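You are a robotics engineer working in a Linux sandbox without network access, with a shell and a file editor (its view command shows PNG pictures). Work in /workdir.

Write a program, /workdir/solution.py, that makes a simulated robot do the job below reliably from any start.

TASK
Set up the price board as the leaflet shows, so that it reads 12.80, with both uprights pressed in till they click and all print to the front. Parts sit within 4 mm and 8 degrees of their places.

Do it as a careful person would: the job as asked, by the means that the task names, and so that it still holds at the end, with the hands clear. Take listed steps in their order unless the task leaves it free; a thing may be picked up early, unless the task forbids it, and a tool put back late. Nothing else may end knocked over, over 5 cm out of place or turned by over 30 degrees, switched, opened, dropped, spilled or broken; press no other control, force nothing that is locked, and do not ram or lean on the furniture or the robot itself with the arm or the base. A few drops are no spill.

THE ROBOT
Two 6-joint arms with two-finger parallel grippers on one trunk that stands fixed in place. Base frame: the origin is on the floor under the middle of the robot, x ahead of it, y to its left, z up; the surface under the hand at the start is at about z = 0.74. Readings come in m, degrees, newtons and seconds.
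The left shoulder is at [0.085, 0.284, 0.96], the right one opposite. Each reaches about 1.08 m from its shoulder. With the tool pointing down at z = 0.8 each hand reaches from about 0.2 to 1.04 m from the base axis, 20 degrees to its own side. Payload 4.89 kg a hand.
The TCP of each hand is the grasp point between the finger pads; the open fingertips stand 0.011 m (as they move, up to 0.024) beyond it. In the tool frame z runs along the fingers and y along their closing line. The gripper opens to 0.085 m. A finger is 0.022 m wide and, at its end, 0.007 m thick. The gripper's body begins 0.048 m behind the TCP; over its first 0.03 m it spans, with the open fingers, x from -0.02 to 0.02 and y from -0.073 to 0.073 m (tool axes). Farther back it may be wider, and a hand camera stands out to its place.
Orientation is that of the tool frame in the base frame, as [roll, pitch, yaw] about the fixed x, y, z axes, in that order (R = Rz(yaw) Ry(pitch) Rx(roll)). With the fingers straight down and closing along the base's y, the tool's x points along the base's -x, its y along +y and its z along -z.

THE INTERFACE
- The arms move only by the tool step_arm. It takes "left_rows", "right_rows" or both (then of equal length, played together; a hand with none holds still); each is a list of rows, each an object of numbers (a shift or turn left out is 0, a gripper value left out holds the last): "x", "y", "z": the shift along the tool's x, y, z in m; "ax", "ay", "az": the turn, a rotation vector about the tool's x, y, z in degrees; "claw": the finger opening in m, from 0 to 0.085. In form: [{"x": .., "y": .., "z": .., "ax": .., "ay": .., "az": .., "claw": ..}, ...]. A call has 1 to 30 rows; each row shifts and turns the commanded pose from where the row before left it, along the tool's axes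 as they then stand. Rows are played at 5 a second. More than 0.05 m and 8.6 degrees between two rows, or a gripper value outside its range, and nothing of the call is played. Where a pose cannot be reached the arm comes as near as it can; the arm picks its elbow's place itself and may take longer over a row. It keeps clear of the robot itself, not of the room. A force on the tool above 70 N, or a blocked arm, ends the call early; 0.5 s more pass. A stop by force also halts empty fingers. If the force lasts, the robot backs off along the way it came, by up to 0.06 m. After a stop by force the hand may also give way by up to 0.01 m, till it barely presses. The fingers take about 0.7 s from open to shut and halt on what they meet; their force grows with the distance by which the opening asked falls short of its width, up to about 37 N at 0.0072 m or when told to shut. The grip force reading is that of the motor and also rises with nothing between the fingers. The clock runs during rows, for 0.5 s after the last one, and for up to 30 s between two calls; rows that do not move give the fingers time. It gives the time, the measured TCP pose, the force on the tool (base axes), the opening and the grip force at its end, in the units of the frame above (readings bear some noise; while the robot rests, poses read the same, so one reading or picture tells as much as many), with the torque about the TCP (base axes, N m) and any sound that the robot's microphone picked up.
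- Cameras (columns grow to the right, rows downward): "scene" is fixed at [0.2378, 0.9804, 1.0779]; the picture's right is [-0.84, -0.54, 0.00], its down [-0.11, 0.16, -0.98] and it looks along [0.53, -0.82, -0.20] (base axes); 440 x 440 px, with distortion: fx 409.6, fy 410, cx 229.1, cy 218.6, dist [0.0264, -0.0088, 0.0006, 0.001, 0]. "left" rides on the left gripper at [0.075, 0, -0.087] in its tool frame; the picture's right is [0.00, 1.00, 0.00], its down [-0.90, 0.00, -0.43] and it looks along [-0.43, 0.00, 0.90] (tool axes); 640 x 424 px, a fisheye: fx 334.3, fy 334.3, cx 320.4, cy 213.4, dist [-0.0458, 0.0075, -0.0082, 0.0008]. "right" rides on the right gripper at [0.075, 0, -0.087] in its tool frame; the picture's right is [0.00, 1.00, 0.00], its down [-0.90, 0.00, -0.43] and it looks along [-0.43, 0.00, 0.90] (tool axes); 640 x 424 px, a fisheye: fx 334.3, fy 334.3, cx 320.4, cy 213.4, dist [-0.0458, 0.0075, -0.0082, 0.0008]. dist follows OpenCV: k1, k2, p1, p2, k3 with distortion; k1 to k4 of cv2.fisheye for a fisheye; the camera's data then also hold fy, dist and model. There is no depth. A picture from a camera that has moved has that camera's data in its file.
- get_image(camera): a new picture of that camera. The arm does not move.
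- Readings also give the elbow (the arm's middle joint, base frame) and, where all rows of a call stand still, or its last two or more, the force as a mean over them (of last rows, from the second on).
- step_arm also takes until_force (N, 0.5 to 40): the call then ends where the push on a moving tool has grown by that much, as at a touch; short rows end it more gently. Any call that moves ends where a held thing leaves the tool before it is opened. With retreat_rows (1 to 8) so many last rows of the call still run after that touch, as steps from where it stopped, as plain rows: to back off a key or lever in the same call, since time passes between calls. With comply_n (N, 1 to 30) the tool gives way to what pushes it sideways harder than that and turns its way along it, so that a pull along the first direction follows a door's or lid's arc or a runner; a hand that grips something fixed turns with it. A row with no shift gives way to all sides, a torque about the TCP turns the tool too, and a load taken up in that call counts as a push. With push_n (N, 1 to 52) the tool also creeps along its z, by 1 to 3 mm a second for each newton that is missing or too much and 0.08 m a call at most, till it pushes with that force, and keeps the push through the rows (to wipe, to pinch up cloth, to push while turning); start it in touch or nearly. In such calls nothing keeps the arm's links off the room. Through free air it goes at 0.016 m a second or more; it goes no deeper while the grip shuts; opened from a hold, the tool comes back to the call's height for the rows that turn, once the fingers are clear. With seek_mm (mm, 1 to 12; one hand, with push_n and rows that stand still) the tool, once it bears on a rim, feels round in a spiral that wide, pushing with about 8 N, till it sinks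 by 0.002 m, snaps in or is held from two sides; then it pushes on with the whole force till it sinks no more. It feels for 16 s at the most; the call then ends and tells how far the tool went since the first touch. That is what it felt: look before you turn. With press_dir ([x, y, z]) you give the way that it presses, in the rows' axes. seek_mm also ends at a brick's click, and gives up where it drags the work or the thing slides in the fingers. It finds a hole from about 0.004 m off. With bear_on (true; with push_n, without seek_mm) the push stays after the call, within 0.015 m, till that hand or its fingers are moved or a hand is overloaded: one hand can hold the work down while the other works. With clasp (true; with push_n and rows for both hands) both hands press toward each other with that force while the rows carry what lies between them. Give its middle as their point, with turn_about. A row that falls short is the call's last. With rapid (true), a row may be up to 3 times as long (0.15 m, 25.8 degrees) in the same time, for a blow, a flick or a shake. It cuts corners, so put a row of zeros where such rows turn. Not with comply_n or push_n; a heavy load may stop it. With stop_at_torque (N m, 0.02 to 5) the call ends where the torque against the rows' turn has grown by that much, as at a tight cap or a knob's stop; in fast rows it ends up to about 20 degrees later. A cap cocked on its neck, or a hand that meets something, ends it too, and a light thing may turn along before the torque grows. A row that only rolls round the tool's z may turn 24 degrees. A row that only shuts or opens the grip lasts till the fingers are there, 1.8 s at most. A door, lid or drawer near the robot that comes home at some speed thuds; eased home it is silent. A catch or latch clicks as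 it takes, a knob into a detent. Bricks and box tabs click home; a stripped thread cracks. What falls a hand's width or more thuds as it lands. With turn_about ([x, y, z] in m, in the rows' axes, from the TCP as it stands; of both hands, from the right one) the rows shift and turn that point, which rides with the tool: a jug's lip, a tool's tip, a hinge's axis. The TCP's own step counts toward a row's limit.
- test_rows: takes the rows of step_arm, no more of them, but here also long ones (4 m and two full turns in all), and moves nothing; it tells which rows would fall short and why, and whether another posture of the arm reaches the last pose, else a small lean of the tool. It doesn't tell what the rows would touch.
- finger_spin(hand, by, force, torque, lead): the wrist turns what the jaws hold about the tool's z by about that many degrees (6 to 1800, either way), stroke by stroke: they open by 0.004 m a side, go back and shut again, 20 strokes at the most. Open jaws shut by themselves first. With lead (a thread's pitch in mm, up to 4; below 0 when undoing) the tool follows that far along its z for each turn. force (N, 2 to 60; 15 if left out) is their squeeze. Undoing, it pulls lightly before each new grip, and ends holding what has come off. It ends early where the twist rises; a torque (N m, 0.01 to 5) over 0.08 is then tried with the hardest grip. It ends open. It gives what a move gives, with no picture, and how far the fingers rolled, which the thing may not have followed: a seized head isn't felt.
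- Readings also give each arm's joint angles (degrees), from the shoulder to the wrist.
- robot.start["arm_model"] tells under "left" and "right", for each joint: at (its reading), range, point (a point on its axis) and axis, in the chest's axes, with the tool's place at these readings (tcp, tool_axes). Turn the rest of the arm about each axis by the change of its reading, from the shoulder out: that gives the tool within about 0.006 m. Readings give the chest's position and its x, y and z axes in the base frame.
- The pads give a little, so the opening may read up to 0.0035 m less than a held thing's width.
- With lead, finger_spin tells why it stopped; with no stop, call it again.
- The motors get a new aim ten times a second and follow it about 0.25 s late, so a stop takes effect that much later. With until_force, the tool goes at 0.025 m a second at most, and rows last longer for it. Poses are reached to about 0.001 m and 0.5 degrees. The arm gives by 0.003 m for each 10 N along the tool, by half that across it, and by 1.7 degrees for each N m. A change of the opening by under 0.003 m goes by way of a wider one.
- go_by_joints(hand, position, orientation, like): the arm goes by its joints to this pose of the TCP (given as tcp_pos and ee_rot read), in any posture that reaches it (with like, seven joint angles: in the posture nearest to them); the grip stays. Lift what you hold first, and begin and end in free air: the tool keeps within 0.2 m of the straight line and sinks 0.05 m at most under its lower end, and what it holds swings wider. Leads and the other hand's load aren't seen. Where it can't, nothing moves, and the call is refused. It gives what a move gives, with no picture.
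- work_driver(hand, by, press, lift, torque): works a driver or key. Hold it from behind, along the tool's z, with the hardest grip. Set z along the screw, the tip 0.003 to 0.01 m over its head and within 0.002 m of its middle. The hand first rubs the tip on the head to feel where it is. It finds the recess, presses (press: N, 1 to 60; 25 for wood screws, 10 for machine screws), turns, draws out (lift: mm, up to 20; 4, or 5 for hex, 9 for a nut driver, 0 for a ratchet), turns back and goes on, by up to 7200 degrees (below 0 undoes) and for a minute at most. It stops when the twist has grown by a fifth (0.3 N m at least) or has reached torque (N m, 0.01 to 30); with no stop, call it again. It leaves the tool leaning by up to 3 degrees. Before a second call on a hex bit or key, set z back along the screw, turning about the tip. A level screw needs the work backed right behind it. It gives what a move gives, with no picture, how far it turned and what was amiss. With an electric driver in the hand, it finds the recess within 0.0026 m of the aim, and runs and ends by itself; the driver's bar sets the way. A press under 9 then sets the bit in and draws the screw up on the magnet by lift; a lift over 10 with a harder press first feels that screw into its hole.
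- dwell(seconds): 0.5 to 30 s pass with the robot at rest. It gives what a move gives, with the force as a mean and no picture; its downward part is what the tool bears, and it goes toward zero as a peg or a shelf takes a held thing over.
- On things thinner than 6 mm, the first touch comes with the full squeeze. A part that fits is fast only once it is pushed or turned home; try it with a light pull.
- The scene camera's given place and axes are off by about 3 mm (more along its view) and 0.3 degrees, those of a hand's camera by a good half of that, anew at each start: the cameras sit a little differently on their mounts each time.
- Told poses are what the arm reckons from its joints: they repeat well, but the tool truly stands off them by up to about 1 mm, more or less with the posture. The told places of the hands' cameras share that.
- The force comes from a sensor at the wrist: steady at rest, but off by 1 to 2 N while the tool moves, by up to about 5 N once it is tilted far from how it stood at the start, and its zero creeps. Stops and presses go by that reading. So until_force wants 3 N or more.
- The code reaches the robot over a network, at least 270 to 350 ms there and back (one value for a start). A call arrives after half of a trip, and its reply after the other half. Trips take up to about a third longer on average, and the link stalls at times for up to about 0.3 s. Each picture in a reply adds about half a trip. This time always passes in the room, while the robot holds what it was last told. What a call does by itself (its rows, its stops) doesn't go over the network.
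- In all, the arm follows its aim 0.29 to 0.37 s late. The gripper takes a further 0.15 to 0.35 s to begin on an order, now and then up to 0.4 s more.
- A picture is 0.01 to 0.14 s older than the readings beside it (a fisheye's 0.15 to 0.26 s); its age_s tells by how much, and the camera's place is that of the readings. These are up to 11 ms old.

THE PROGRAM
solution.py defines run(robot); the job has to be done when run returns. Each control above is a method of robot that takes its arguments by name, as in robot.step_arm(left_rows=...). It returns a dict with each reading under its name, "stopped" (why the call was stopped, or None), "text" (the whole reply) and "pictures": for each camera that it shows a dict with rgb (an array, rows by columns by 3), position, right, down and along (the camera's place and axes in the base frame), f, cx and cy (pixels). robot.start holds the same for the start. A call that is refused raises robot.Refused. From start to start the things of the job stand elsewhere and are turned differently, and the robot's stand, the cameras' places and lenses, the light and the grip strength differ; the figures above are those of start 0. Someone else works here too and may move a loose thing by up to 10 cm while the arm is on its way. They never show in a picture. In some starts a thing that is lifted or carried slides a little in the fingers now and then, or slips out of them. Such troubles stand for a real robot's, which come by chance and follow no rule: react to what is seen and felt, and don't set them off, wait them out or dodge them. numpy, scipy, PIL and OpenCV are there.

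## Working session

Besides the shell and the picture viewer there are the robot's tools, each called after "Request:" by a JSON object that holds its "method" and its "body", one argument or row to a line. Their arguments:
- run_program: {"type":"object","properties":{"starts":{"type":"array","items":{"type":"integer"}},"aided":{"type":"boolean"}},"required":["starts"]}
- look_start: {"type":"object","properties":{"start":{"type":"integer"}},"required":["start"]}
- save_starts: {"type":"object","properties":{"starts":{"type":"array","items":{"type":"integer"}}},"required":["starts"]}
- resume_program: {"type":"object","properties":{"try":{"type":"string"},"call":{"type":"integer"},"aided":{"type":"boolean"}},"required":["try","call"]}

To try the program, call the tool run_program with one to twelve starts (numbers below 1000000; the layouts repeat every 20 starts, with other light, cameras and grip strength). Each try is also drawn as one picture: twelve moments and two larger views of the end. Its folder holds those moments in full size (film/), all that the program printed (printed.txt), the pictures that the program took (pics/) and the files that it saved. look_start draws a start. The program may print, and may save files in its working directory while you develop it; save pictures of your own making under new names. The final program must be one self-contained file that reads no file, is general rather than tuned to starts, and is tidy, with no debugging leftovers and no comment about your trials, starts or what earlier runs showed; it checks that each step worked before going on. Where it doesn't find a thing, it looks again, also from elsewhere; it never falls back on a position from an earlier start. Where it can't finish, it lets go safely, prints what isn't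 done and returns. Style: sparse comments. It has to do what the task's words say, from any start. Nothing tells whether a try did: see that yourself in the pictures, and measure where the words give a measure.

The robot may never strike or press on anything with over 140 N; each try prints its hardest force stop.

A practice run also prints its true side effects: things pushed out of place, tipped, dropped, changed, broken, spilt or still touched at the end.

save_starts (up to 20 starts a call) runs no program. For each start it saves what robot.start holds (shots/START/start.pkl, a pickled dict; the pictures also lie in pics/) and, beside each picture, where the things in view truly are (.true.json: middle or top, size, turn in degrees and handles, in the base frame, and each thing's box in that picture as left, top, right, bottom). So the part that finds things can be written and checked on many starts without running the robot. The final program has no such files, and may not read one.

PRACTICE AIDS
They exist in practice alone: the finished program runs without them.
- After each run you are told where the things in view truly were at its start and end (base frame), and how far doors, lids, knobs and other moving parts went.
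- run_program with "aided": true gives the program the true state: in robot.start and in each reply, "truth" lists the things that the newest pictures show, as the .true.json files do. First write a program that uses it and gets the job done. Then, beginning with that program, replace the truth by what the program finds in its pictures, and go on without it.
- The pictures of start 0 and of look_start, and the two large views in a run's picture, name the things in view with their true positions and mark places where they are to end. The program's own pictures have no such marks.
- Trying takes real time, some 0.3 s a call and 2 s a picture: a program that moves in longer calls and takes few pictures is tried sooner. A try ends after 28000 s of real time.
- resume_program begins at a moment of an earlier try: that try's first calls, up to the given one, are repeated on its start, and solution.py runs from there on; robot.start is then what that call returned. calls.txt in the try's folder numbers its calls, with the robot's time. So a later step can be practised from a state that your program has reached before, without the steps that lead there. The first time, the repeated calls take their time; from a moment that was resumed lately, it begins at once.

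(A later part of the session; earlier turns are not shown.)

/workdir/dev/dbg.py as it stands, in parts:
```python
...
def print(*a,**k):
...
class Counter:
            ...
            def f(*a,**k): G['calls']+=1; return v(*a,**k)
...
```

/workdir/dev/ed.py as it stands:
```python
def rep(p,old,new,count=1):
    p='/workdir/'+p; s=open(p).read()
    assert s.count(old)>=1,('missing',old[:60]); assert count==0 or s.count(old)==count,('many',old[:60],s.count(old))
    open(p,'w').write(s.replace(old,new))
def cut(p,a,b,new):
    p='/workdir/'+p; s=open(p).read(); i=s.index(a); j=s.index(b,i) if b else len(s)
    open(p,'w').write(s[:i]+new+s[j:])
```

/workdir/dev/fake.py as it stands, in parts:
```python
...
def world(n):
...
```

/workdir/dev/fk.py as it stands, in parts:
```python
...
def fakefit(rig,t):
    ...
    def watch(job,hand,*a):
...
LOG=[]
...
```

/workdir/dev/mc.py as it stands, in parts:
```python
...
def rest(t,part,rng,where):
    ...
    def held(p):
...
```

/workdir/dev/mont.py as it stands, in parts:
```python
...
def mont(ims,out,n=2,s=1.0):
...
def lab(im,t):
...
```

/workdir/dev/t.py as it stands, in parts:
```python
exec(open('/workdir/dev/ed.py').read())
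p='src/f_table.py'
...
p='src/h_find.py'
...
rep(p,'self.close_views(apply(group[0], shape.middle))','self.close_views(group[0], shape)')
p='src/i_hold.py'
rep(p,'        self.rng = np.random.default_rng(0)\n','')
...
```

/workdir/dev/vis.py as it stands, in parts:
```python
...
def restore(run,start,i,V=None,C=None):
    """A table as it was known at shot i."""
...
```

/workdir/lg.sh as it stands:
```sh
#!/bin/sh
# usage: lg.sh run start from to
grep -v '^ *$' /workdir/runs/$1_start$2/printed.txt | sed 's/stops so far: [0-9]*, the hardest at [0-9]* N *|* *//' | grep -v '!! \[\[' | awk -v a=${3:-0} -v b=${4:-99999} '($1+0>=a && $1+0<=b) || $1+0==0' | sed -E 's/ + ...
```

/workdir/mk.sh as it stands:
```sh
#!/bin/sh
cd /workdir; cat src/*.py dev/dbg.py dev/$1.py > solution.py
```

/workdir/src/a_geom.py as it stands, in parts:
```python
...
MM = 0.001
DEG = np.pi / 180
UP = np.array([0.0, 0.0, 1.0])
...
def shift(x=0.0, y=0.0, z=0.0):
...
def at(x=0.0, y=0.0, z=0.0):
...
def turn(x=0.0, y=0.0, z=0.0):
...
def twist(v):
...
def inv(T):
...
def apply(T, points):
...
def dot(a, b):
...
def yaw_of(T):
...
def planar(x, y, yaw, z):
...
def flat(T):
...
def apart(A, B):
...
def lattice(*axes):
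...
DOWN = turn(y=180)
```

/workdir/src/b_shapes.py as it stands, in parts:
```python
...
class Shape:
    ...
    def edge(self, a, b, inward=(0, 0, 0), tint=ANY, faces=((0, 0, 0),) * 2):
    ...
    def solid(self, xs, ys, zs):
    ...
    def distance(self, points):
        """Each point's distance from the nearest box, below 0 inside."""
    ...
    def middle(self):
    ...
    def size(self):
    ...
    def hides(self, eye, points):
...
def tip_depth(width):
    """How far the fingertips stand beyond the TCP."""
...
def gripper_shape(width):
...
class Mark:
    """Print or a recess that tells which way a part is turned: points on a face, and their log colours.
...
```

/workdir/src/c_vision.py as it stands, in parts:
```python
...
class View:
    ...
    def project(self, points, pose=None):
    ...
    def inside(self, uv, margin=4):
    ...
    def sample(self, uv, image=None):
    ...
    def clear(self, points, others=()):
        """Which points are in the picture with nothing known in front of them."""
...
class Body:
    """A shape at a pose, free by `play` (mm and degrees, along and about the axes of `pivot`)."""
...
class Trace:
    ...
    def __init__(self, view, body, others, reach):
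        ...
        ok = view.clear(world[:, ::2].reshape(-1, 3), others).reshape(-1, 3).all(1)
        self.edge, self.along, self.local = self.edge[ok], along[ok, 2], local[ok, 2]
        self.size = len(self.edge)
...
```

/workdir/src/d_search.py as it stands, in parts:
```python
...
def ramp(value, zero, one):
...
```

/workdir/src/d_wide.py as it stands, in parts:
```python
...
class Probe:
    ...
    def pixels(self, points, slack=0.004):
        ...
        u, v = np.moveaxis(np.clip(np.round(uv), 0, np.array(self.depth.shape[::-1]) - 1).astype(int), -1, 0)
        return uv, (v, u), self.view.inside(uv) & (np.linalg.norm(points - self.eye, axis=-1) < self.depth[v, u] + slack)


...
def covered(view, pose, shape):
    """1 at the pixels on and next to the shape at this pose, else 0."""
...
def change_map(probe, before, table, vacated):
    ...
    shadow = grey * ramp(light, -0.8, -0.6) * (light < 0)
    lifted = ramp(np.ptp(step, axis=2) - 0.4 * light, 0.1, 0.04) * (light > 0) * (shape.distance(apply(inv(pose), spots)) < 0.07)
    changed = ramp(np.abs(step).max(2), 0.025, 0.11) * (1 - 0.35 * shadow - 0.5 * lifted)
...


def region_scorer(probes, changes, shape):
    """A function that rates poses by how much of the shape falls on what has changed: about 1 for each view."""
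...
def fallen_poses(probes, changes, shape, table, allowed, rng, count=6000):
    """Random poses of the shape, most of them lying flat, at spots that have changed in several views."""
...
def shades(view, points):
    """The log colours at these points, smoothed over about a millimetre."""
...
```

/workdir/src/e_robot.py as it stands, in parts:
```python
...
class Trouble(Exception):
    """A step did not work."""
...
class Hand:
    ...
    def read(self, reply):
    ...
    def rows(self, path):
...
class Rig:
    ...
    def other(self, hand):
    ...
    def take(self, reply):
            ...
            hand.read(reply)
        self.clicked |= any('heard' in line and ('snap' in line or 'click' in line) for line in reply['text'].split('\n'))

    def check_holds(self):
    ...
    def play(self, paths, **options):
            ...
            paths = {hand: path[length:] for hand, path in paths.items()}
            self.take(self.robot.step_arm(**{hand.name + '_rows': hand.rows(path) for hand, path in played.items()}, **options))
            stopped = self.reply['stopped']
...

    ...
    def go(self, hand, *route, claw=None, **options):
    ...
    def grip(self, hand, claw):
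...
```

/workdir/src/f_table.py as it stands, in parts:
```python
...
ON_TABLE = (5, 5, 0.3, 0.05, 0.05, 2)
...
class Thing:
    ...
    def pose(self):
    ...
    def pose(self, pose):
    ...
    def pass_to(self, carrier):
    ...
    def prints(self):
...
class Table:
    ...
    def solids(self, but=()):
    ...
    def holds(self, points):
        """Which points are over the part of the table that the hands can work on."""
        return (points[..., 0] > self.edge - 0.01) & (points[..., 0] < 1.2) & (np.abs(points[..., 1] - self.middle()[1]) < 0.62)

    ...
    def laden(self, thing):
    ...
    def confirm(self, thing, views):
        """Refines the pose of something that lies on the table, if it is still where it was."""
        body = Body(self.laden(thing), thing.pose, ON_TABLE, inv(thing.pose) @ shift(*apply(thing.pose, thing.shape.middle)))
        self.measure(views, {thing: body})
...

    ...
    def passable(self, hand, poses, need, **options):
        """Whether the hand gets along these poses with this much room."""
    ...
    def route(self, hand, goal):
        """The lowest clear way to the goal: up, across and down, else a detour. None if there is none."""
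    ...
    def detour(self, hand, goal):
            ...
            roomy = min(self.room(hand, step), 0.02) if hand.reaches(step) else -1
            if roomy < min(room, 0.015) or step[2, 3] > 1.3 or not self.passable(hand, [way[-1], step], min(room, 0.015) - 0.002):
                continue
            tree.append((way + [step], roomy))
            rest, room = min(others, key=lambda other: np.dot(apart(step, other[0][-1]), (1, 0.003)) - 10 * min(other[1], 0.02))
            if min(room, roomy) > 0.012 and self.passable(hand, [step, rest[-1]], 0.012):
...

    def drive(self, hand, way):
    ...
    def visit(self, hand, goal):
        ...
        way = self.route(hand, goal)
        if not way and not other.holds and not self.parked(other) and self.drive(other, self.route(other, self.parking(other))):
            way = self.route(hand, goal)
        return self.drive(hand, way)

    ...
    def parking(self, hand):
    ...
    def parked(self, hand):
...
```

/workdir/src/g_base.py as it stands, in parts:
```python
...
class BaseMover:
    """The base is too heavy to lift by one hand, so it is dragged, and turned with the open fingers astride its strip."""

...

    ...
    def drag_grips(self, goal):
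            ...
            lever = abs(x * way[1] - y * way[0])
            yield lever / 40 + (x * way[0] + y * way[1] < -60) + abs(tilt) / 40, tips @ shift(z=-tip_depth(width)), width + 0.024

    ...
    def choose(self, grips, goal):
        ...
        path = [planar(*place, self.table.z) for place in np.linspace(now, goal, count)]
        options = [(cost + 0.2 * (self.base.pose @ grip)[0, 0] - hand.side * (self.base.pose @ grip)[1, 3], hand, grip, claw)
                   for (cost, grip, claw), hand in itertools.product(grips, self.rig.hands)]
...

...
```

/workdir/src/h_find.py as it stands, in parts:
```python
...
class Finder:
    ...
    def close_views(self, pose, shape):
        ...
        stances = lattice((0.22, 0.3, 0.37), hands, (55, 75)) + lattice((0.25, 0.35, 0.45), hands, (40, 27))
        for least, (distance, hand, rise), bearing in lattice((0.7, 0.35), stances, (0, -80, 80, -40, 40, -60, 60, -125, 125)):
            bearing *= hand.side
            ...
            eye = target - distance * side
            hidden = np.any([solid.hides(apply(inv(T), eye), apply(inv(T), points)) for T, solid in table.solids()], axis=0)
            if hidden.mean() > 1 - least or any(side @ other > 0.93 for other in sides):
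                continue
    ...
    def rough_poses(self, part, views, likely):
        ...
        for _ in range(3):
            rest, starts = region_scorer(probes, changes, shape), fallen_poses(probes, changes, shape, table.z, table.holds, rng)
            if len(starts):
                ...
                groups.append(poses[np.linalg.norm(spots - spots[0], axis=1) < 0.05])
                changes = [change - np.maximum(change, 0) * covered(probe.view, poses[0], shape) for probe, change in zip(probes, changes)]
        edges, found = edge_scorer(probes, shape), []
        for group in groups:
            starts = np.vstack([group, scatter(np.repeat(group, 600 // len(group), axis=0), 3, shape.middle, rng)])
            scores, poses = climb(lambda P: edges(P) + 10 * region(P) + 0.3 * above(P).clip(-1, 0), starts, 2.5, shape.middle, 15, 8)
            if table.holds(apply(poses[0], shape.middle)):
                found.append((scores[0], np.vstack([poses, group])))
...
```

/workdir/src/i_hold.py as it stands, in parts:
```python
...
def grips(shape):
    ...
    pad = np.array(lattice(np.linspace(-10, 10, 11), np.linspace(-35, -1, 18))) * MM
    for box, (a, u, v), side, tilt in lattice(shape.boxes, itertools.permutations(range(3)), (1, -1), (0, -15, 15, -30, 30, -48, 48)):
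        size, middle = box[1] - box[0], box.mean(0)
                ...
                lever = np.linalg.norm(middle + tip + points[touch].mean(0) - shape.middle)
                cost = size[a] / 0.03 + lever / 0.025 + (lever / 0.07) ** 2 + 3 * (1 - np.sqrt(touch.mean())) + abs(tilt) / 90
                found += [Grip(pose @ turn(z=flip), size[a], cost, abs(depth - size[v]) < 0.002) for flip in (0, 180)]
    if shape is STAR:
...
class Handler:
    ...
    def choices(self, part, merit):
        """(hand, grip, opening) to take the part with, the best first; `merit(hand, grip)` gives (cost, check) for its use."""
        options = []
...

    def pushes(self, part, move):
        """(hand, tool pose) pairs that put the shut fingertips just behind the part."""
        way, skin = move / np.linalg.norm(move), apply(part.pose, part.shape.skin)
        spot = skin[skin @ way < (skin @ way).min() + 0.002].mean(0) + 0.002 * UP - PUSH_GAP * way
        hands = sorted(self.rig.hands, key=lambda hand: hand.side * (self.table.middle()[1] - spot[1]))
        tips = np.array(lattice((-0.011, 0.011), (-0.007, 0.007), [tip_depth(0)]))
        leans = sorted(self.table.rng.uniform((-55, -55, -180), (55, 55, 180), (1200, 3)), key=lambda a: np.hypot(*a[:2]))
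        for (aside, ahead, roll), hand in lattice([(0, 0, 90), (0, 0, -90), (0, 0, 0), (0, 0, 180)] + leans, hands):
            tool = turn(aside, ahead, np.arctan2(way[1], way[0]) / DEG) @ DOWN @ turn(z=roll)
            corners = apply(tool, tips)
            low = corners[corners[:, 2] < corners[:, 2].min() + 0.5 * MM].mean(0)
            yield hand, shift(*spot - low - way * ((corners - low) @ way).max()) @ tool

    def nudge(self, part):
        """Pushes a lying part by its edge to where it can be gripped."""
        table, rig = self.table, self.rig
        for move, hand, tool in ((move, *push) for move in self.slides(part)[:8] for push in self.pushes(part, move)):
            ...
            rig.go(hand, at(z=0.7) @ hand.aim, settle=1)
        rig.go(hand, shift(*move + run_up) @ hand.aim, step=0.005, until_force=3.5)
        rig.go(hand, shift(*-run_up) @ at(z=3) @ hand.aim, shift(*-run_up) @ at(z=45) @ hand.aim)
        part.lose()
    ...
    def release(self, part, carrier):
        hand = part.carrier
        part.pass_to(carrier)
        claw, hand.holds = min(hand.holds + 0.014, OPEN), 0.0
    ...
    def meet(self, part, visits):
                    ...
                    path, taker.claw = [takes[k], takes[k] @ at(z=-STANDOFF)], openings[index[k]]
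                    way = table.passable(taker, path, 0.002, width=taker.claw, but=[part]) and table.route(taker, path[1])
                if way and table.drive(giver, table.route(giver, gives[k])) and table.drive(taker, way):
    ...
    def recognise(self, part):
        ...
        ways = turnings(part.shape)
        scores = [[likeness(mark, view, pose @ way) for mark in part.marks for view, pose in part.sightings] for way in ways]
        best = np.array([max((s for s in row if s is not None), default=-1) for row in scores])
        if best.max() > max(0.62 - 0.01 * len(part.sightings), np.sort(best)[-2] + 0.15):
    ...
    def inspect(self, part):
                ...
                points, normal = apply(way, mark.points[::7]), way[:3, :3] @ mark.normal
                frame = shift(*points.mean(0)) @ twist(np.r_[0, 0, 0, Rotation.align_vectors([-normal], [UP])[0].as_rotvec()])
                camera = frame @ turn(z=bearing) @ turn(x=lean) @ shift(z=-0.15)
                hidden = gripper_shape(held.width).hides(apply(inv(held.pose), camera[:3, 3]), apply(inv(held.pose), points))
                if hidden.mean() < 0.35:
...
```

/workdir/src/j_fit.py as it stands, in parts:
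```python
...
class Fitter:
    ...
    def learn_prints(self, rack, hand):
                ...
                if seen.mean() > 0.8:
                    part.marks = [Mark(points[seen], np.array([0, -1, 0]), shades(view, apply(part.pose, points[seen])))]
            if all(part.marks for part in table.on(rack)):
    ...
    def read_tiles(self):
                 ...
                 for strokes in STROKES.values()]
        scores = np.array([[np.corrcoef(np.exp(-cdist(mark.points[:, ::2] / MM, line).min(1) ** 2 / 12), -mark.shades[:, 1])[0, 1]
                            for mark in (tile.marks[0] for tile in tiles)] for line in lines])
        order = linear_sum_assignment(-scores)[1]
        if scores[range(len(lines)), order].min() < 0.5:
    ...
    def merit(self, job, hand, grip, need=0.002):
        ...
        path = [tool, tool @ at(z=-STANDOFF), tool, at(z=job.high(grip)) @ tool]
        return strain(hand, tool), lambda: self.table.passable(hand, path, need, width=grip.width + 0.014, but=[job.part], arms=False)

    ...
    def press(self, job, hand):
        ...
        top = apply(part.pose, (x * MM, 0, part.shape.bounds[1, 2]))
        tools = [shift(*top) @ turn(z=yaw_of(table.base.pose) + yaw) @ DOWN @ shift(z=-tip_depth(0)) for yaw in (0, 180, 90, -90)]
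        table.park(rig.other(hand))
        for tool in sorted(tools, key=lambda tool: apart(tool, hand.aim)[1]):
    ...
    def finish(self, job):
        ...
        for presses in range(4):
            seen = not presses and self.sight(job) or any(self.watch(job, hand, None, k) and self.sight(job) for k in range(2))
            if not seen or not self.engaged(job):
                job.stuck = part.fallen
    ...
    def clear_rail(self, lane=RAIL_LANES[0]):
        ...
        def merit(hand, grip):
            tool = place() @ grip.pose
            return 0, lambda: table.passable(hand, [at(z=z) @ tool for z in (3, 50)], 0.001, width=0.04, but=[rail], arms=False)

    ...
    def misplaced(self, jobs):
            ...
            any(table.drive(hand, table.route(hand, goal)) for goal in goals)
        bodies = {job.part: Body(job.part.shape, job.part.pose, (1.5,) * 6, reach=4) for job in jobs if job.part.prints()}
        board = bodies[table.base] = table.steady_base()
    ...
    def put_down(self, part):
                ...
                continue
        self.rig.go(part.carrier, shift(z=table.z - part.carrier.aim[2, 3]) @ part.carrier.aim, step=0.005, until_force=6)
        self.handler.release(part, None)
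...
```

```bash
cd /workdir && cat > /tmp/p.py <<'E'
exec(open('/workdir/dev/ed.py').read())
H,F,T,D,B,C,W,R,G=['src/%s.py'%n for n in 'i_hold j_fit f_table h_find b_shapes c_vision d_wide e_robot g_base'.split()]
rep(C,"self.edge, self.along, self.local = self.edge[ok], along[ok, 2], local[ok, 2]","self.edge, self.local = self.edge[ok], local[ok, 2]")
rep(W,"        return uv, (v, u), self.view.inside(uv) & (np.linalg.norm(points - self.eye, axis=-1) < self.depth[v, u] + slack)",
"        in_front = np.linalg.norm(points - self.eye, axis=-1) < self.depth[v, u] + slack\n        return uv, (v, u), self.view.inside(uv) & in_front")
rep(W,"    lifted = ramp(np.ptp(step, axis=2) - 0.4 * light, 0.1, 0.04) * (light > 0) * (shape.distance(apply(inv(pose), spots)) < 0.07)",
"    near = shape.distance(apply(inv(pose), spots)) < 0.07\n    lifted = ramp(np.ptp(step, axis=2) - 0.4 * light, 0.1, 0.04) * (light > 0) * near")
rep(R,"        self.clicked |= any('heard' in line and ('snap' in line or 'click' in line) for line in reply['text'].split('\\n'))",
"        sounds = [line for line in reply['text'].split('\\n') if 'heard' in line]\n        self.clicked |= any('snap' in line or 'click' in line for line in sounds)")
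rep(R,"            self.take(self.robot.step_arm(**{hand.name + '_rows': hand.rows(path) for hand, path in played.items()}, **options))",
"            rows = {hand.name + '_rows': hand.rows(path) for hand, path in played.items()}\n            self.take(self.robot.step_arm(**rows, **options))")
rep(T,"        return (points[..., 0] > self.edge - 0.01) & (points[..., 0] < 1.2) & (np.abs(points[..., 1] - self.middle()[1]) < 0.62)",
"        x, y = points[..., 0], points[..., 1]\n        return (x > self.edge - 0.01) & (x < 1.2) & (np.abs(y - self.middle()[1]) < 0.62)")
rep(T,"        body = Body(self.laden(thing), thing.pose, ON_TABLE, inv(thing.pose) @ shift(*apply(thing.pose, thing.shape.middle)))",
"        pivot = inv(thing.pose) @ shift(*apply(thing.pose, thing.shape.middle))\n        body = Body(self.laden(thing), thing.pose, ON_TABLE, pivot)")
rep(T,"            if roomy < min(room, 0.015) or step[2, 3] > 1.3 or not self.passable(hand, [way[-1], step], min(room, 0.015) - 0.002):",
"            need = min(room, 0.015)\n            if roomy < need or step[2, 3] > 1.3 or not self.passable(hand, [way[-1], step], need - 0.002):")
rep(T,"            rest, room = min(others, key=lambda other: np.dot(apart(step, other[0][-1]), (1, 0.003)) - 10 * min(other[1], 0.02))",
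"            costs = [np.dot(apart(step, rest[-1]), (1, 0.003)) - 10 * min(room, 0.02) for rest, room in others]\n            rest, room = others[np.argmin(costs)]")
rep(T,"""        if not way and not other.holds and not self.parked(other) and self.drive(other, self.route(other, self.parking(other))):
""","""        if not (way or other.holds or self.parked(other)) and self.drive(other, self.route(other, self.parking(other))):
""")
rep(G,'"""The base is too heavy to lift by one hand, so it is dragged, and turned with the open fingers astride its strip."""','"""The base is too heavy for one hand, so it is dragged, and turned with the open fingers astride its strip."""')
rep(G,"            yield lever / 40 + (x * way[0] + y * way[1] < -60) + abs(tilt) / 40, tips @ shift(z=-tip_depth(width)), width + 0.024",
"            cost = lever / 40 + (x * way[0] + y * way[1] < -60) + abs(tilt) / 40\n            yield cost, tips @ shift(z=-tip_depth(width)), width + 0.024")
rep(G,"        options = [(cost + 0.2 * (self.base.pose @ grip)[0, 0] - hand.side * (self.base.pose @ grip)[1, 3], hand, grip, claw)",
"        pose = self.base.pose\n        options = [(cost + 0.2 * (pose @ grip)[0, 0] - hand.side * (pose @ grip)[1, 3], hand, grip, claw)")
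rep(D,"        for least, (distance, hand, rise), bearing in lattice((0.7, 0.35), stances, (0, -80, 80, -40, 40, -60, 60, -125, 125)):",
"        bearings = (0, -80, 80, -40, 40, -60, 60, -125, 125)\n        for least, (distance, hand, rise), bearing in lattice((0.7, 0.35), stances, bearings):")
rep(D,"""            hidden = np.any([solid.hides(apply(inv(T), eye), apply(inv(T), points)) for T, solid in table.solids()], axis=0)
            if hidden.mean() >""","""            hidden = [solid.hides(apply(inv(T), eye), apply(inv(T), points)) for T, solid in table.solids()]
            if np.any(hidden, axis=0).mean() >""")
rep(D,"            rest, starts = region_scorer(probes, changes, shape), fallen_poses(probes, changes, shape, table.z, table.holds, rng)",
"            rest = region_scorer(probes, changes, shape)\n            starts = fallen_poses(probes, changes, shape, table.z, table.holds, rng)")
rep(D,"covered(probe.view, poses[0], shape) for probe, change in zip(probes, changes)]","covered(probe.view, poses[0], shape)\n                           for probe, change in zip(probes, changes)]")
rep(D,"0.3 * above(P).clip(-1, 0), starts, 2.5, shape.middle, 15, 8)","0.3 * above(P).clip(-1, 0),\n                                  starts, 2.5, shape.middle, 15, 8)")
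rep(H,"    for box, (a, u, v), side, tilt in lattice(shape.boxes, itertools.permutations(range(3)), (1, -1), (0, -15, 15, -30, 30, -48, 48)):",
"    tilts = (0, -15, 15, -30, 30, -48, 48)\n    for box, (a, u, v), side, tilt in lattice(shape.boxes, itertools.permutations(range(3)), (1, -1), tilts):")
rep(H,"                cost = size[a] / 0.03 + lever / 0.025 + (lever / 0.07) ** 2 + 3 * (1 - np.sqrt(touch.mean())) + abs(tilt) / 90",
"                cost = size[a] / 0.03 + lever / 0.025 + (lever / 0.07) ** 2\n                cost = cost + 3 * (1 - np.sqrt(touch.mean())) + abs(tilt) / 90")
rep(H,'"""(hand, grip, opening) to take the part with, the best first; `merit(hand, grip)` gives (cost, check) for its use."""','"""(hand, grip, opening) to take the part with, best first. `merit` gives a grip\'s (cost, check) in use."""')
rep(H,"""        leans = sorted(self.table.rng.uniform((-55, -55, -180), (55, 55, 180), (1200, 3)), key=lambda a: np.hypot(*a[:2]))
        for (aside, ahead, roll), hand in lattice([(0, 0, 90), (0, 0, -90), (0, 0, 0), (0, 0, 180)] + leans, hands):
""","""        leans = lattice([0], [0], (90, -90, 0, 180)) + list(self.table.rng.uniform(-1, 1, (1200, 3)) * (55, 55, 180))
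        for (aside, ahead, roll), hand in lattice(sorted(leans, key=lambda lean: np.hypot(*lean[:2])), hands):
""")
rep(H,"                    way = table.passable(taker, path, 0.002, width=taker.claw, but=[part]) and table.route(taker, path[1])",
"                    free = table.passable(taker, path, 0.002, width=taker.claw, but=[part])\n                    way = free and table.route(taker, path[1])")
rep(H,"for view, pose in part.sightings] for way in ways]","for view, pose in part.sightings]\n                  for way in ways]")
rep(H,"                frame = shift(*points.mean(0)) @ twist(np.r_[0, 0, 0, Rotation.align_vectors([-normal], [UP])[0].as_rotvec()])",
"                facing = Rotation.align_vectors([-normal], [UP])[0].as_rotvec()\n                frame = twist(np.r_[points.mean(0), facing])")
rep(H,"                hidden = gripper_shape(held.width).hides(apply(inv(held.pose), camera[:3, 3]), apply(inv(held.pose), points))",
"                eye = apply(inv(held.pose), camera[:3, 3])\n                hidden = gripper_shape(held.width).hides(eye, apply(inv(held.pose), points))")
rep(F,"                    part.marks = [Mark(points[seen], np.array([0, -1, 0]), shades(view, apply(part.pose, points[seen])))]",
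"                    points = points[seen]\n                    part.marks = [Mark(points, np.array([0, -1, 0]), shades(view, apply(part.pose, points)))]")
cut(F,"        scores = np.array([[np.corrcoef(","        order = linear_sum","""        marks = [tile.marks[0] for tile in tiles]
        inks = [[np.exp(-cdist(mark.points[:, ::2] / MM, line).min(1) ** 2 / 12) for mark in marks] for line in lines]
        scores = np.array([[np.corrcoef(ink, -mark.shades[:, 1])[0, 1] for ink, mark in zip(row, marks)]
                           for row in inks])
""")
rep(F,"        return strain(hand, tool), lambda: self.table.passable(hand, path, need, width=grip.width + 0.014, but=[job.part], arms=False)",
"        options = dict(width=grip.width + 0.014, but=[job.part], arms=False)\n        return strain(hand, tool), lambda: self.table.passable(hand, path, need, **options)")
rep(F,"@ DOWN @ shift(z=-tip_depth(0)) for yaw in (0, 180, 90, -90)]","@ DOWN @ shift(z=-tip_depth(0))\n                 for yaw in (0, 180, 90, -90)]")
rep(F,"            seen = not presses and self.sight(job) or any(self.watch(job, hand, None, k) and self.sight(job) for k in range(2))",
"            seen = not presses and self.sight(job)\n            seen = seen or any(self.watch(job, hand, None, k) and self.sight(job) for k in range(2))")
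rep(F,"""            tool = place() @ grip.pose
            return 0, lambda: table.passable(hand, [at(z=z) @ tool for z in (3, 50)], 0.001, width=0.04, but=[rail], arms=False)""",
"""            path = [at(z=z) @ place() @ grip.pose for z in (3, 50)]
            return 0, lambda: table.passable(hand, path, 0.001, width=0.04, but=[rail], arms=False)""")
rep(F,"        bodies = {job.part: Body(job.part.shape, job.part.pose, (1.5,) * 6, reach=4) for job in jobs if job.part.prints()}",
"        plates = [job.part for job in jobs if job.part.prints()]\n        bodies = {part: Body(part.shape, part.pose, (1.5,) * 6, reach=4) for part in plates}")
rep(F,"        self.rig.go(part.carrier, shift(z=table.z - part.carrier.aim[2, 3]) @ part.carrier.aim, step=0.005, until_force=6)",
"        hand = part.carrier\n        self.rig.go(hand, shift(z=table.z - hand.aim[2, 3]) @ hand.aim, step=0.005, until_force=6)")
E
python3 /tmp/p.py; awk 'length>120{print FILENAME":"FNR": "length}' src/*.py; export OMP_NUM_THREADS=1 OPENBLAS_NUM_THREADS=1; cat dev/fake.py | head -30; time python3 dev/fk.py "[0,3,17]" | grep -v '^    '
```

```text
# kinematic stand-in for the robot: planning checks without running the simulator
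exec(open('/workdir/dev/vis.py').read())
import time
class FakeRobot:
    def __init__(s,n): s.start=pickle.load(open(f'/workdir/shots/{n%20}/start.pkl','rb'))
def world(n):
    rig=Rig(FakeRobot(n)); t=Table(rig); tr=truth(n)
    t.base.pose=tpose(tr['price board base'][0]); t.figure_rack.pose=tpose(tr['figure rack'][0]); t.rail.pose=tpose(tr['top rail'][0])
    if 'frame rack' in tr: t.frame_rack.pose=tpose(tr['frame rack'][0])
    else:
        P=tpose(tr['name panel'][0])@at(0,-30,-8) if 'name panel' in tr else tpose(tr['offer panel'][0])@at(0,45,-8); t.frame_rack.pose=P
    t.edge=min(t.figure_rack.pose[0,3],t.frame_rack.pose[0,3])-0.2
    def play(paths,**o):
        for h,p in paths.items():
            if np.isnan(h.posture(np.array(p))[0]).any() or h.posture(np.array(p))[0][:,2].min()<3: raise Exception('unreachable')
            h.pose=h.aim=p[-1]; h.width=h.claw
            rig.rows=getattr(rig,'rows',0)+len(p)
    rig.play=play; rig.look=lambda h:None; t.confirm=lambda *a:True
    return rig,t
0 11.6s 1729
3 8.6s 1733Traceback (most recent call last):
  File "/workdir/dev/fk.py", line 37, in <module>
    for job in jobs: f.fit_part(job)
                     ~~~~~~~~~~^^^^^
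  File "/workdir/src/j_fit.py", line 263, in fit_part
    self.finder.seek(part, [self.seat(job) @ at(z=z) for z in np.arange(0, job.depth, 15)])
    ~~~~~~~~~~~~~~~~^^^^^^^^^^^^^^^^^^^^^^^^^^^^^^^^^^^^^^^^^^^^^^^^^^^^^^^^^^^^^^^^^^^^^^^
  File "/workdir/src/h_find.py", line 110, in seek
    region, groups = self.rough_poses(part, views, likely)
                     ~~~~~~~~~~~~~~~~^^^^^^^^^^^^^^^^^^^^^
  File "/workdir/src/h_find.py", line 59, in rough_poses
    probes = [Probe(view, table.solids()) for view in views]
              ~~~~~^^^^^^^^^^^^^^^^^^^^^^
  File "/workdir/src/d_wide.py", line 27, in __init__
    self.view, self.eye = view, view.pose[:3, 3]
                                ^^^^^^^^^
AttributeError: 'NoneType' object has no attribute 'pose'

real	0m28.866s
user	0m28.559s
sys	0m0.256s
```

```bash
cd /workdir && export OMP_NUM_THREADS=1 OPENBLAS_NUM_THREADS=1; cat > /tmp/a.py <<'E'
import sys; A=sys.argv[1:]; __name__='x'
exec(open('/workdir/dev/fk.py').read())
for n in eval(A[0]):
    rig,t=world(n); m=BaseMover(t); f=fakefit(rig,t); LOG.clear()
    def bad(p): raise Exception('NOGRIP '+p.name+str(p.pose[:3,3])+str(apply(inv(t.frame_rack.pose),p.pose[:3,3]))+' %.0f'%yaw_of(inv(t.frame_rack.pose)@p.pose))
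    f.make_room=bad; f.handler.nudge=bad; r='ok'
    try:
        if m.rail_in_the_way(): f.clear_rail(); t.rail.pose=planar(*flat(t.rail.pose),0.748); LOG.append('cleared')
        t.base.pose=planar(*m.stand()[0],0.74)
        for job in f.fittings(): f.fit_part(job)
    except Exception as e: r=repr(e)
    print(n,r,[l for l in LOG if l.startswith(('top','cl'))],len([l for l in LOG if 'watch' not in l]),flush=True)
E
(python3 /tmp/a.py "range(0,20,2)" > /tmp/o1.txt & python3 /tmp/a.py "range(1,20,2)" > /tmp/o2.txt; wait); sort -n /tmp/o1.txt /tmp/o2.txt | sed -E 's/ +/ /g'
```

```text
0 ok ['top ra:r c[ 0 -1 0] d[ 0. 0. -1.] p[ 0. 0. 28.]'] 11
1 ok ['top ra:r c[ 0 -1 0] d[ 0. 0. -1.] p[ 0. 0. 28.]'] 11
2 ok ['top ra:r c[0 1 0] d[ 0. 0. -1.] p[ 0. 0. 28.]'] 11
3 ok ['top ra:r c[ 0 -1 0] d[ 0. 0. -1.] p[ 0. 0. 28.]'] 11
4 ok ['top ra:r c[ 0 -1 0] d[ 0. 0. -1.] p[ 0. 0. 28.]'] 11
5 ok ['top ra:r c[ 0 -1 0] d[ 0. 0. -1.] p[ 0. 0. 28.]'] 11
6 ok ['top ra:r c[0 1 0] d[ 0. 0. -1.] p[ 0. 0. 28.]', 'cleared', 'top ra:r c[ 0 -1 0] d[ 0. 0. -1.] p[ 0. 0. 28.]'] 13
7 ok ['top ra:r c[0 1 0] d[ 0. 0. -1.] p[ 0. 0. 28.]', 'cleared', 'top ra:r c[0 1 0] d[ 0. 0. -1.] p[ 0. 0. 28.]'] 13
8 ok ['top ra:r c[ 0 -1 0] d[-0.3 0. -1. ] p[ 4. 0. 30.]'] 11
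9 ok ['top ra:r c[ 0 -1 0] d[ 0. 0. -1.] p[ 0. 0. 28.]'] 11
10 ok ['top ra:r c[ 0 -1 0] d[ 0. 0. -1.] p[ 0. 0. 28.]'] 11
11 ok ['top ra:r c[ 0 -1 0] d[ 0. 0. -1.] p[ 0. 0. 28.]'] 11
12 ok ['top ra:r c[ 0 -1 0] d[ 0. 0. -1.] p[ 0. 0. 28.]'] 11
13 ok ['top ra:r c[0 1 0] d[ 0. 0. -1.] p[ 0. 0. 28.]'] 11
14 ok ['top ra:r c[ 0 -1 0] d[ 0. 0. -1.] p[ 0. 0. 28.]'] 11
15 ok ['top ra:r c[0 1 0] d[ 0. 0. -1.] p[ 0. 0. 28.]'] 11
16 ok ['top ra:r c[0 1 0] d[ 0.3 0. -1. ] p[-4. 0. 30.]'] 11
17 Exception('NOGRIP top rail[ 1.06 -0.19 0.74][-0.09 0.26 0. ] -7') [] 9
18 ok ['top ra:r c[ 0 -1 0] d[ 0. 0. -1.] p[ 0. 0. 28.]'] 11
19 ok ['top ra:r c[ 0 -1 0] d[ 0. 0. -1.] p[ 0. 0. 28.]'] 11
```

```bash
cd /workdir && ls -d runs/*start17 runs/*start37 runs/*start57; for d in $(ls -d runs/*start17 runs/*start37 | tail -3); do echo $d; grep -E -A6 'PART top rail' $d/printed.txt | cut -c1-160 | sed -E 's/ +/ /g'; grep -E 'NUDGE|price board is|Not in' $d/printed.txt; done; cat shots/17/pics/000_*.true.json | python3 -c "
import sys,re
s=sys.stdin.read()
for m in re.finditer(r'\"name\": \"(top rail|frame rack|name panel|price board base)\".*?\"yaw\": [-0-9.]+',s,re.S): print(re.sub(r'\s+',' ',m.group(0))[:200])"
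```

```text
runs/006_start17
runs/009_start17
runs/010_start17
runs/017_start37
runs/009_start17
runs/010_start17
runs/017_start37
 659 PART top rail call 333
 720 pin #144 to 0.99/287 region 2.02 1.71 [ 975.7 -165.9 750.8]
 720 found [ 975.7 -165.9 750.8] up [-0.0, 0.01, 1.0] 4s
 720 recognise 0 [[0.82, 0.84, 0.8], [0.28, 0.4, 0.44], [0.41, 0.39, 0.39, 0.4, 0.38, 0.37], [0.43, 0.44, 0.43, 0.46]]
 738 close True right w 24.0/24.0 c y d [-0.5 0.0 -0.9] [51.7 0.0 30.3] world [0.0 0.5 -0.9] off [-0.1 -0.4 -0.7]
 748 sight #148 ba 0.62/31 up 0.87/34 up 0.78/31 to 0.98/136 L-1.00 at [-2.0 -0.1 61.6 -0.5 -0.2 0.1]
 753 sight #150 ba 0.69/38 up 0.81/29 up 0.80/33 to 0.98/142 L-1.00 at [0.1 0.9 28.3 -0.3 0.1 0.0]
Not in place: unit tile, tile 0, tile 8, tile 2, tile 1, upright, upright, name panel, offer panel, top rail, star
"name": "price board base", "centre": [0.79, 0.042, 0.764], "size": [0.27, 0.13, 0.048], "yaw": 106.0
"name": "name panel", "centre": [0.83, -0.275, 0.785], "size": [0.214, 0.004, 0.074], "yaw": -90.0
"name": "top rail", "centre": [1.059, -0.189, 0.751], "size": [0.256, 0.024, 0.022], "yaw": -97.0
"name": "frame rack", "centre": [0.8, -0.275, 0.757], "size": [0.28, 0.29, 0.034], "yaw": -90.0
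"name": "price board base", "centre": [0.79, 0.042, 0.764], "size": [0.27, 0.13, 0.048], "yaw": 106.0
"name": "name panel", "centre": [0.83, -0.275, 0.785], "size": [0.214, 0.004, 0.074], "yaw": -90.0
"name": "top rail", "centre": [1.059, -0.189, 0.751], "size": [0.256, 0.024, 0.022], "yaw": -97.0
"name": "frame rack", "centre": [0.8, -0.275, 0.757], "size": [0.28, 0.29, 0.034], "yaw": -90.0
"name": "price board base", "centre": [0.79, 0.042, 0.764], "size": [0.27, 0.13, 0.048], "yaw": 106.0
"name": "name panel", "centre": [0.83, -0.275, 0.785], "size": [0.214, 0.004, 0.074], "yaw": -90.0
"name": "top rail", "centre": [1.059, -0.189, 0.751], "size": [0.256, 0.024, 0.022], "yaw": -97.0
"name": "frame rack", "centre": [0.8, -0.275, 0.757], "size": [0.28, 0.29, 0.034], "yaw": -90.0ls: cannot access 'runs/*start57': No such file or directory
```

```bash
cd /workdir && ./lg.sh 017 37 659 725; ./mk.sh e7; cat dev/e7.py
```

```text
 659 sight #134 ba 0.73/98 up 0.75/30 up 0.81/48 of 1.00/114 L0.83 at [-0.6 -0.8 1.6 -0.6 0.3 -0.1]
 659 PART top rail call 333
 720 pin #144 to 0.99/287 region 2.02 1.71 [975.7 -165.9 750.8]
 720 found [975.7 -165.9 750.8] up [-0.0, 0.01, 1.0] 4s
 720 recognise 0 [[0.82, 0.84, 0.8], [0.28, 0.4, 0.44], [0.41, 0.39, 0.39, 0.4, 0.38, 0.37], [0.43, 0.44, 0.43, 0.46]]
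Not in place: unit tile, tile 0, tile 8, tile 2, tile 1, upright, upright, name panel, offer panel, top rail, star
```

Request:
{"method": "run_program", "body": {
  "starts": [17]
}}

```text
start 17: the program ran to its end; ended at 1068 s after 491 calls; force stops 0; side effects: none; picture: runs/032_start17/film.png
truly, at the start (base frame, m): price board base middle [0.79, 0.042, 0.764], turned 106.0 degrees; figure one tile middle [0.703, 0.28, 0.783], turned -86.0 degrees; figure two tile middle [0.789, 0.352, 0.783], turned -86.0 degrees; figure eight tile middle [0.694, 0.411, 0.783], turned -86.0 degrees; figure zero tile middle [0.784, 0.418, 0.783], turned -86.0 degrees; unit tile middle [0.883, 0.293, 0.783], turned -86.0 degrees; name panel middle [0.83, -0.275, 0.785], turned -90.0 degrees; offer panel middle [0.755, -0.275, 0.768], turned -90.0 degrees; top rail middle [1.059, -0.189, 0.751], turned -97.0 degrees; star flash middle [0.878, 0.358, 0.795], turned -86.0 degrees; grooved upright middle [0.907, -0.225, 0.85], turned -90.0 degrees; grooved upright middle [0.907, -0.325, 0.85], turned -90.0 degrees; figure seven tile middle [0.699, 0.346, 0.783], turned -86.0 degrees; figure four tile middle [0.793, 0.286, 0.783], turned -86.0 degrees; figure rack middle [0.808, 0.353, 0.752], turned -86.0 degrees; frame rack middle [0.8, -0.275, 0.757], turned -90.0 degrees
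truly, at the end (base frame, m): price board base middle [0.751, 0.046, 0.764], turned -92.0 degrees; figure one tile middle [0.715, 0.145, 0.789], turned -93.0 degrees; figure two tile middle [0.713, 0.099, 0.789], turned -93.0 degrees; figure eight tile middle [0.711, 0.043, 0.789], turned -92.0 degrees; figure zero tile middle [0.709, -0.003, 0.789], turned -92.0 degrees; unit tile middle [0.708, -0.051, 0.789], turned -92.0 degrees; name panel middle [0.786, 0.045, 0.861], turned -92.0 degrees; offer panel middle [0.786, 0.044, 0.918], turned -92.0 degrees; top rail middle [0.786, 0.045, 0.951], turned -92.0 degrees; star flash middle [0.788, 0.045, 0.99], turned -93.0 degrees; grooved upright middle [0.782, -0.067, 0.856], turned -92.0 degrees; grooved upright middle [0.79, 0.156, 0.856], turned -92.0 degrees; figure seven tile middle [0.699, 0.346, 0.783], turned -86.0 degrees
]
1039   bring -5 True [0.5 0.3 0.9 -0.0 -0.2 0.1]
1044   sight #193 ba 0.84/269 st 0.76/19 L0.88  at [-0.3 0.3 0.6 -1.5 0.6 0.1]
1059 final un 0.86/0.4 ti 0.82/0.5 ti 0.73/0.4 ti 0.86/0.6 ti 0.82/0.5 na 0.98/1.6 of 1.00/1.9 st 0.75/1.1
The price board is set up.
1067 cpu 151
```

```bash
cd /workdir && ./lg.sh 032 17 | awk '/PART top/{f=1} /PART star/{f=0} f'
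```

```text
 787 PART top rail call 375
 803 NUDGE
 813 push right [0.5 0.3 -0.8] asked [0.0 0.0 -50.0] went [0.6 2.3 -48.5] z 751.2 [0.6 1.2 -0.7] False
 815 push right [0.5 0.3 -0.8] asked [-81.4 10.2 0.0] went [-2.4 2.0 1.8] z 751.5 [0.6 1.1 -1.2] True
 853 pin #158 to 0.04/7 region 648.68 -788.07 [905.8 -246.9 1108.4]
 869 pin #161 to 0.99/220 region 0.08 0.12 [1049.8 -188.8 750.2]
 869 found [1049.8 -188.8 750.2] up [0.0, -0.02, 1.0] 23s
 869 NUDGE
 884 push right [0.5 0.2 -0.8] asked [0.0 0.0 -50.0] went [0.1 2.0 -48.8] z 750.7 [0.9 1.2 -0.8] False
 889 push right [0.5 0.2 -0.8] asked [-81.2 11.2 0.0] went [-81.2 14.0 0.6] z 750.1 [1.7 0.9 -1.2] False
 927 pin #168 to 0.91/242 region 1.65 1.54 [965.4 -176.9 750.9]
 927 found [965.4 -176.9 750.9] up [0.0, 0.01, 1.0] 15s
 927 recognise 0 [[0.81, 0.81, 0.81], [0.34], [0.05, 0.05, 0.09, 0.23, 0.11, 0.11], [0.05, 0.03]]
 951 close True right w 24.0/24.0 c y d [-0.7 0.0 -0.7] [-35.5 0.0 35.2] world [0.1 0.7 -0.7] off [-0.4 -0.3 -0.9]
 960 sight #172 ba 0.96/80 to 0.96/114 L-1.00 at [-1.4 -1.5 61.1 -0.1 -0.1 0.1]
 965 sight #174 ba 0.85/80 to 0.98/124 L-1.00 at [0.3 0.3 28.0 -0.0 -0.1 0.1]
 971 sight #176 ba 0.90/70 to 0.92/106 L-1.00 at [0.0 0.1 4.4 0.2 0.4 -0.1]
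 975 bring -5 True [0.2 -0.0 1.2 0.5 0.1 -0.0]
 980 sight #178 ba 0.81/79 to 0.99/141 L0.77 at [0.2 0.4 1.1 0.2 -0.1 -0.1]
```

```bash
cd /workdir && cat > /tmp/p.py <<'E'
exec(open('/workdir/dev/ed.py').read())
H='src/i_hold.py'
cut(H,"    def pushes(self","    def nudge(",'''    def pushes(self, part, move):
        """(hand, tool pose) pairs that put the shut fingertips just behind the part, the least leaning first."""
        way, skin = move / np.linalg.norm(move), apply(part.pose, part.shape.skin)
        rear = skin[skin @ way < (skin @ way).min() + 0.002]
        spot = rear.mean(0) + 0.002 * UP - PUSH_GAP * way
        hands = sorted(self.rig.hands, key=lambda hand: hand.side * (self.table.middle()[1] - spot[1]))
        fingers = np.array(lattice((-0.011, 0.011), (-0.007, 0.007), tip_depth(0) - np.arange(0, 0.03, 0.003)))
        leans = lattice([0], [0], (90, -90, 0, 180)) + list(self.table.rng.uniform(-1, 1, (1200, 3)) * (55, 58, 180))
        for (aside, ahead, roll), hand in lattice(sorted(leans, key=lambda lean: np.hypot(*lean[:2])), hands):
            tool = turn(aside, ahead, np.arctan2(way[1], way[0]) / DEG) @ DOWN @ turn(z=roll)
            points = apply(tool, fingers)
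            tip = points[points[:, 2] < points[:, 2].min() + 0.5 * MM].mean(0)
            level = points[points[:, 2] - tip[2] < np.ptp(rear[:, 2]) + MM]
            yield hand, shift(*spot - tip - way * ((level - tip) @ way).max()) @ tool

''')
rep(H,"""        rig.go(hand, shift(*move + run_up) @ hand.aim, step=0.005, until_force=3.5)
""","""        end = shift(*move + run_up) @ hand.aim
        for _ in range(3):
            if not rig.go(hand, end, step=0.005, until_force=3.5):
                break
""")
E
python3 /tmp/p.py; export OMP_NUM_THREADS=1 OPENBLAS_NUM_THREADS=1; cat > /tmp/a.py <<'E'
import sys; A=sys.argv[1:]; __name__='x'
exec(open('/workdir/dev/fk.py').read())
for n in range(20):
    rig,t=world(n); print(n,flat(t.rail.pose)*[1000,1000,1],apply(inv(t.frame_rack.pose),t.rail.pose[:3,3])/MM, t.frame_rack.pose[:2,3],t.base.pose[:2,3])
E
python3 /tmp/a.py
```

```text
0 [ 592. -275.  -90.] [  -0. -108.    8.] [ 0.7  -0.28] [ 0.8  -0.01]
1 [ 682. -343.  -83.] [  -0.14 -107.79    8.  ] [ 0.79 -0.33] [ 0.77 -0.01]
2 [ 634. -266.   86.] [ -12.07 -173.68    0.  ] [ 0.81 -0.27] [ 0.85 -0.03]
3 [ 714. -304.  -82.] [  -0.25 -108.31    8.  ] [ 0.82 -0.29] [0.84 0.04]
4 [ 612. -235. -101.] [   0.59 -107.87    8.  ] [ 0.72 -0.26] [0.94 0.02]
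5 [ 544. -271.  -92.] [  -0.23 -108.07    8.  ] [ 0.65 -0.28] [0.61 0.13]
6 [658.  15. -69.] [-340. -142.    0.] [ 0.8  -0.33] [ 0.99 -0.07]
7 [ 702. -133.   10.] [-197.81  -77.14    0.  ] [ 0.79 -0.33] [0.7  0.02]
8 [ 692. -225.  -90.] [   0. -108.    8.] [ 0.8  -0.23] [0.8 0.1]
9 [ 626. -271.  -89.] [   0.11 -108.02    8.  ] [ 0.73 -0.27] [0.74 0.02]
10 [ 683. -242.  -84.] [  -0.24 -107.56    8.  ] [ 0.79 -0.23] [0.8  0.09]
11 [ 528. -421.  -94.] [  46.24 -215.83    0.  ] [ 0.74 -0.35] [ 0.67 -0.01]
12 [ 567. -344.  -86.] [  -0.55 -108.23    8.  ] [ 0.68 -0.34] [ 0.66 -0.03]
13 [ 534. -454.   92.] [  14.02 -191.      0.  ] [ 0.72 -0.43] [ 0.86 -0.18]
14 [ 543. -221.  -90.] [  -1. -108.    8.] [ 0.65 -0.22] [0.87 0.04]
15 [ 690. -412.  -80.] [   0.13 -108.67    8.  ] [ 0.8  -0.39] [ 1.   -0.11]
16 [ 960. -241.  -69.] [-36.45 254.4    0.  ] [ 0.7  -0.27] [0.72 0.02]
17 [1059. -189.  -97.] [-86. 259.   0.] [ 0.8  -0.28] [0.79 0.04]
18 [ 592. -425.  -90.] [  -0. -108.    8.] [ 0.7  -0.42] [ 0.78 -0.11]
19 [ 577. -276.  -93.] [ -57.26 -186.03    0.  ] [ 0.76 -0.33] [0.74 0.06]
```

```bash
cd /workdir && export OMP_NUM_THREADS=1 OPENBLAS_NUM_THREADS=1; cat > dev/far.py <<'E'
import sys; A=sys.argv[1:]; __name__='x'
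exec(open('/workdir/dev/fk.py').read())
for seed in eval(A[0]):
    rng=np.random.default_rng(seed); n=rng.choice([1,2,3,6,7,8,10,15,17,19,9,13]); rig,t=world(n); m=BaseMover(t); f=fakefit(rig,t); LOG.clear()
    t.base.pose=planar(*m.stand()[0],0.74); jobs=f.fittings()
    for j in jobs[:9]: j.part.pass_to(t.base); j.part.pose=f.seat(j)
    P=t.frame_rack.pose@at(rng.uniform(-110,110),rng.uniform(235,290))@turn(z=rng.uniform(-25,25)); t.rail.pose=P; t0=time.time()
    on=f.handler.nudge; S={}
    def nudge(p):
        og=rig.go
        def go(h,*r,**k):
            if k.get('step')==0.005: mv=r[0][:3,3]-h.aim[:3,3]; S['move']=mv-0.007*mv/np.linalg.norm(mv); S['z']=h.aim[:3,2]; S['h']=h.name[0]
            return og(h,*r,**k)
        rig.go=go
        try: on(p)
        finally: rig.go=og
        LOG.append('N%s%s%s'%(S['h'],(S['move'][:2]/MM).round(),S['z'].round(1))); p.pose=shift(*S['move'])@p.pose; p.lost=False
        if len(LOG)>8: raise Exception('many')
    f.handler.nudge=nudge
    def _ti(self,*a): raise Exception(a[0])
    Trouble.__init__=_ti
    try: f.fit_part(jobs[9]); r='ok'
    except Exception as e: r='FAIL '+str(e)
    print(seed,n,(flat(P)*[1000,1000,1]).round(),r,'%.0fs'%(time.time()-t0),' '.join(l if l[0]=='N' else l[7:8] for l in LOG if 'watch' not in l),flush=True)
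E
(timeout 560 python3 dev/far.py "range(0,30,2)" > /tmp/o1.txt 2>&1 & timeout 560 python3 dev/far.py "range(1,30,2)" > /tmp/o2.txt 2>&1; wait); sort -n /tmp/o1.txt /tmp/o2.txt | sed -E 's/ +/ /g' | cut -c1-190
```

```text
0 9 [ 970. -214. -113.] ok 1s r
1 8 [1043. -324. -68.] ok 1s Nr[-28. -11.][ 0.4 0.1 -0.9] r
2 9 [1013. -220. -109.] ok 1s r
3 19 [1042. -267. -85.] ok 1s Nr[-105. -9.][ 0.5 0.1 -0.9] r
4 17 [1089. -277. -111.] ok 1s Nr[-84. 32.][ 0.7 0.2 -0.7] r
5 17 [1063. -343. -101.] ok 1s Nr[-88. 17.][ 0.5 -0. -0.8] r
6 8 [1055. -191. -96.] ok 1s Nr[-75. 8.][ 0.6 0.2 -0.8] r
7 13 [1006. -503. -101.] ok 1s Nr[-88. 17.][ 0.3 0. -1. ] r
8 17 [1053. -382. -76.] ok 1s Nr[-58. -15.][ 0.4 0.2 -0.9] r
9 8 [1068. -178. -76.] ok 4s Nr[-73. -18.][ 0.8 0.2 -0.6] Nr[-40. 160.][ 0.3 -0. -1. ] Nr[-40. 160.][ 0.2 0.3 -0.9] l
10 19 [1043. -261. -107.] ok 0s r
11 2 [1076. -262. -112.] ok 1s Nr[-56. 22.][ 0.6 0.2 -0.8] r
12 15 [1056. -447. -96.] ok 1s Nr[-60. 6.][ 0.5 0. -0.9] Nr[ -17. -164.][ 0.2 0. -1. ] Nr[ -8. -75.][ 0.1 0.1 -1. ] Nr[-75. 8.][ 0.3 -0.1 -1. ] r
13 9 [1015. -342. -101.] ok 1s Nr[-103. 20.][ 0.3 -0.1 -0.9] r
14 2 [1080. -232. -70.] ok 2s Nr[-56. 155.][ 0.7 0.1 -0.7] Nr[-56. 155.][ 0.5 0.4 -0.8] l
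15 13 [ 981. -486. -110.] ok 1s r
16 10 [1027. -191. -92.] ok 1s Nr[-60. 2.][ 0.5 0. -0.9] r
17 17 [1066. -200. -97.] ok 1s Nr[-89. 10.][ 0.7 0.2 -0.7] r
18 9 [ 985. -312. -110.] ok 1s r
19 15 [1060. -442. -102.] ok 1s Nr[-59. 12.][ 0.5 0. -0.9] Nr[ -34. -161.][ 0.3 0.1 -0.9] Nr[-19. -88.][ 0.1 -0. -1. ] Nr[-73. 16.][ 0.2 -0.1 -1. ] r
20 9 [ 976. -256. -88.] ok 1s Nr[-75. -3.][ 0.2 0.2 -1. ] r
21 6 [1074. -348. -111.] ok 1s Nr[-70. 26.][ 0.6 0.1 -0.8] r
22 19 [1003. -260. -81.] ok 1s Nr[-59. -9.][ 0.3 -0. -0.9] r
23 1 [1033. -331. -102.] ok 1s Nr[-44. 10.][ 0.4 0.1 -0.9] r
24 7 [1052. -298. -88.] ok 1s Nr[-105. -4.][ 0.5 0.1 -0.9] r
25 10 [1024. -96. -91.] ok 1s Nr[-75. 1.][ 0.6 0.2 -0.8] r
26 9 [ 972. -206. -78.] ok 1s Nr[-59. -12.][ 0.2 -0. -1. ] r
27 1 [1024. -260. -92.] ok 1s Nr[-60. 2.][ 0.4 0.1 -0.9] r
28 15 [1085. -428. -103.] ok 1s Nr[-73. 17.][ 0.6 -0.1 -0.8] Nr[ -38. -161.][ 0.4 0.1 -0.9] Nr[ -28. -117.][ 0.2 -0. -1. ] Nr[-44. 10.][ 0.2 -0.1 -1. ] r
29 13 [ 987. -418. -99.] ok 1s r
```

```bash
cd /workdir && export OMP_NUM_THREADS=1 OPENBLAS_NUM_THREADS=1; cat > /tmp/a.py <<'E'
exec(open('/workdir/dev/vis.py').read())
ims=[]
for run,st in ((26,115),(26,113),(32,17)):
    rig,t,V=restore(run,st,30); X,Y=np.meshgrid(np.arange(1.6,0.3,-0.004),np.arange(1.1,-1.1,-0.004),indexing='ij'); P=np.stack([X,Y,0*X+0.74],-1); acc=[]
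    for v in V[:26]:
        ok=v.clear(P.reshape(-1,3)).reshape(X.shape)&((P-v.pose[:3,3])@v.pose[:3,2]>0); im=v.sample(v.project(P)); im[~ok]=np.nan; acc.append(im)
    im=np.nan_to_num(np.nanmedian(acc,axis=0)).clip(0,255).astype(np.uint8)[:,:,::-1].copy(); m=t.middle()[1]
    px=lambda x,y:(int((1.1-y)/0.004),int((1.6-x)/0.004))
    cv2.rectangle(im,px(t.edge,m+0.62),px(1.2,m-0.62),(0,255,0)); ims.append(lab(im,'%d'%st)); del V
mont(ims,'/workdir/v/a.png',3,1)
E
python3 /tmp/a.py 2>&1 | grep -v -i warn | tail -3
```

```text
  im=np.nan_to_num(np.nanmedian(acc,axis=0)).clip(0,255).astype(np.uint8)[:,:,::-1].copy(); m=t.middle()[1]
```

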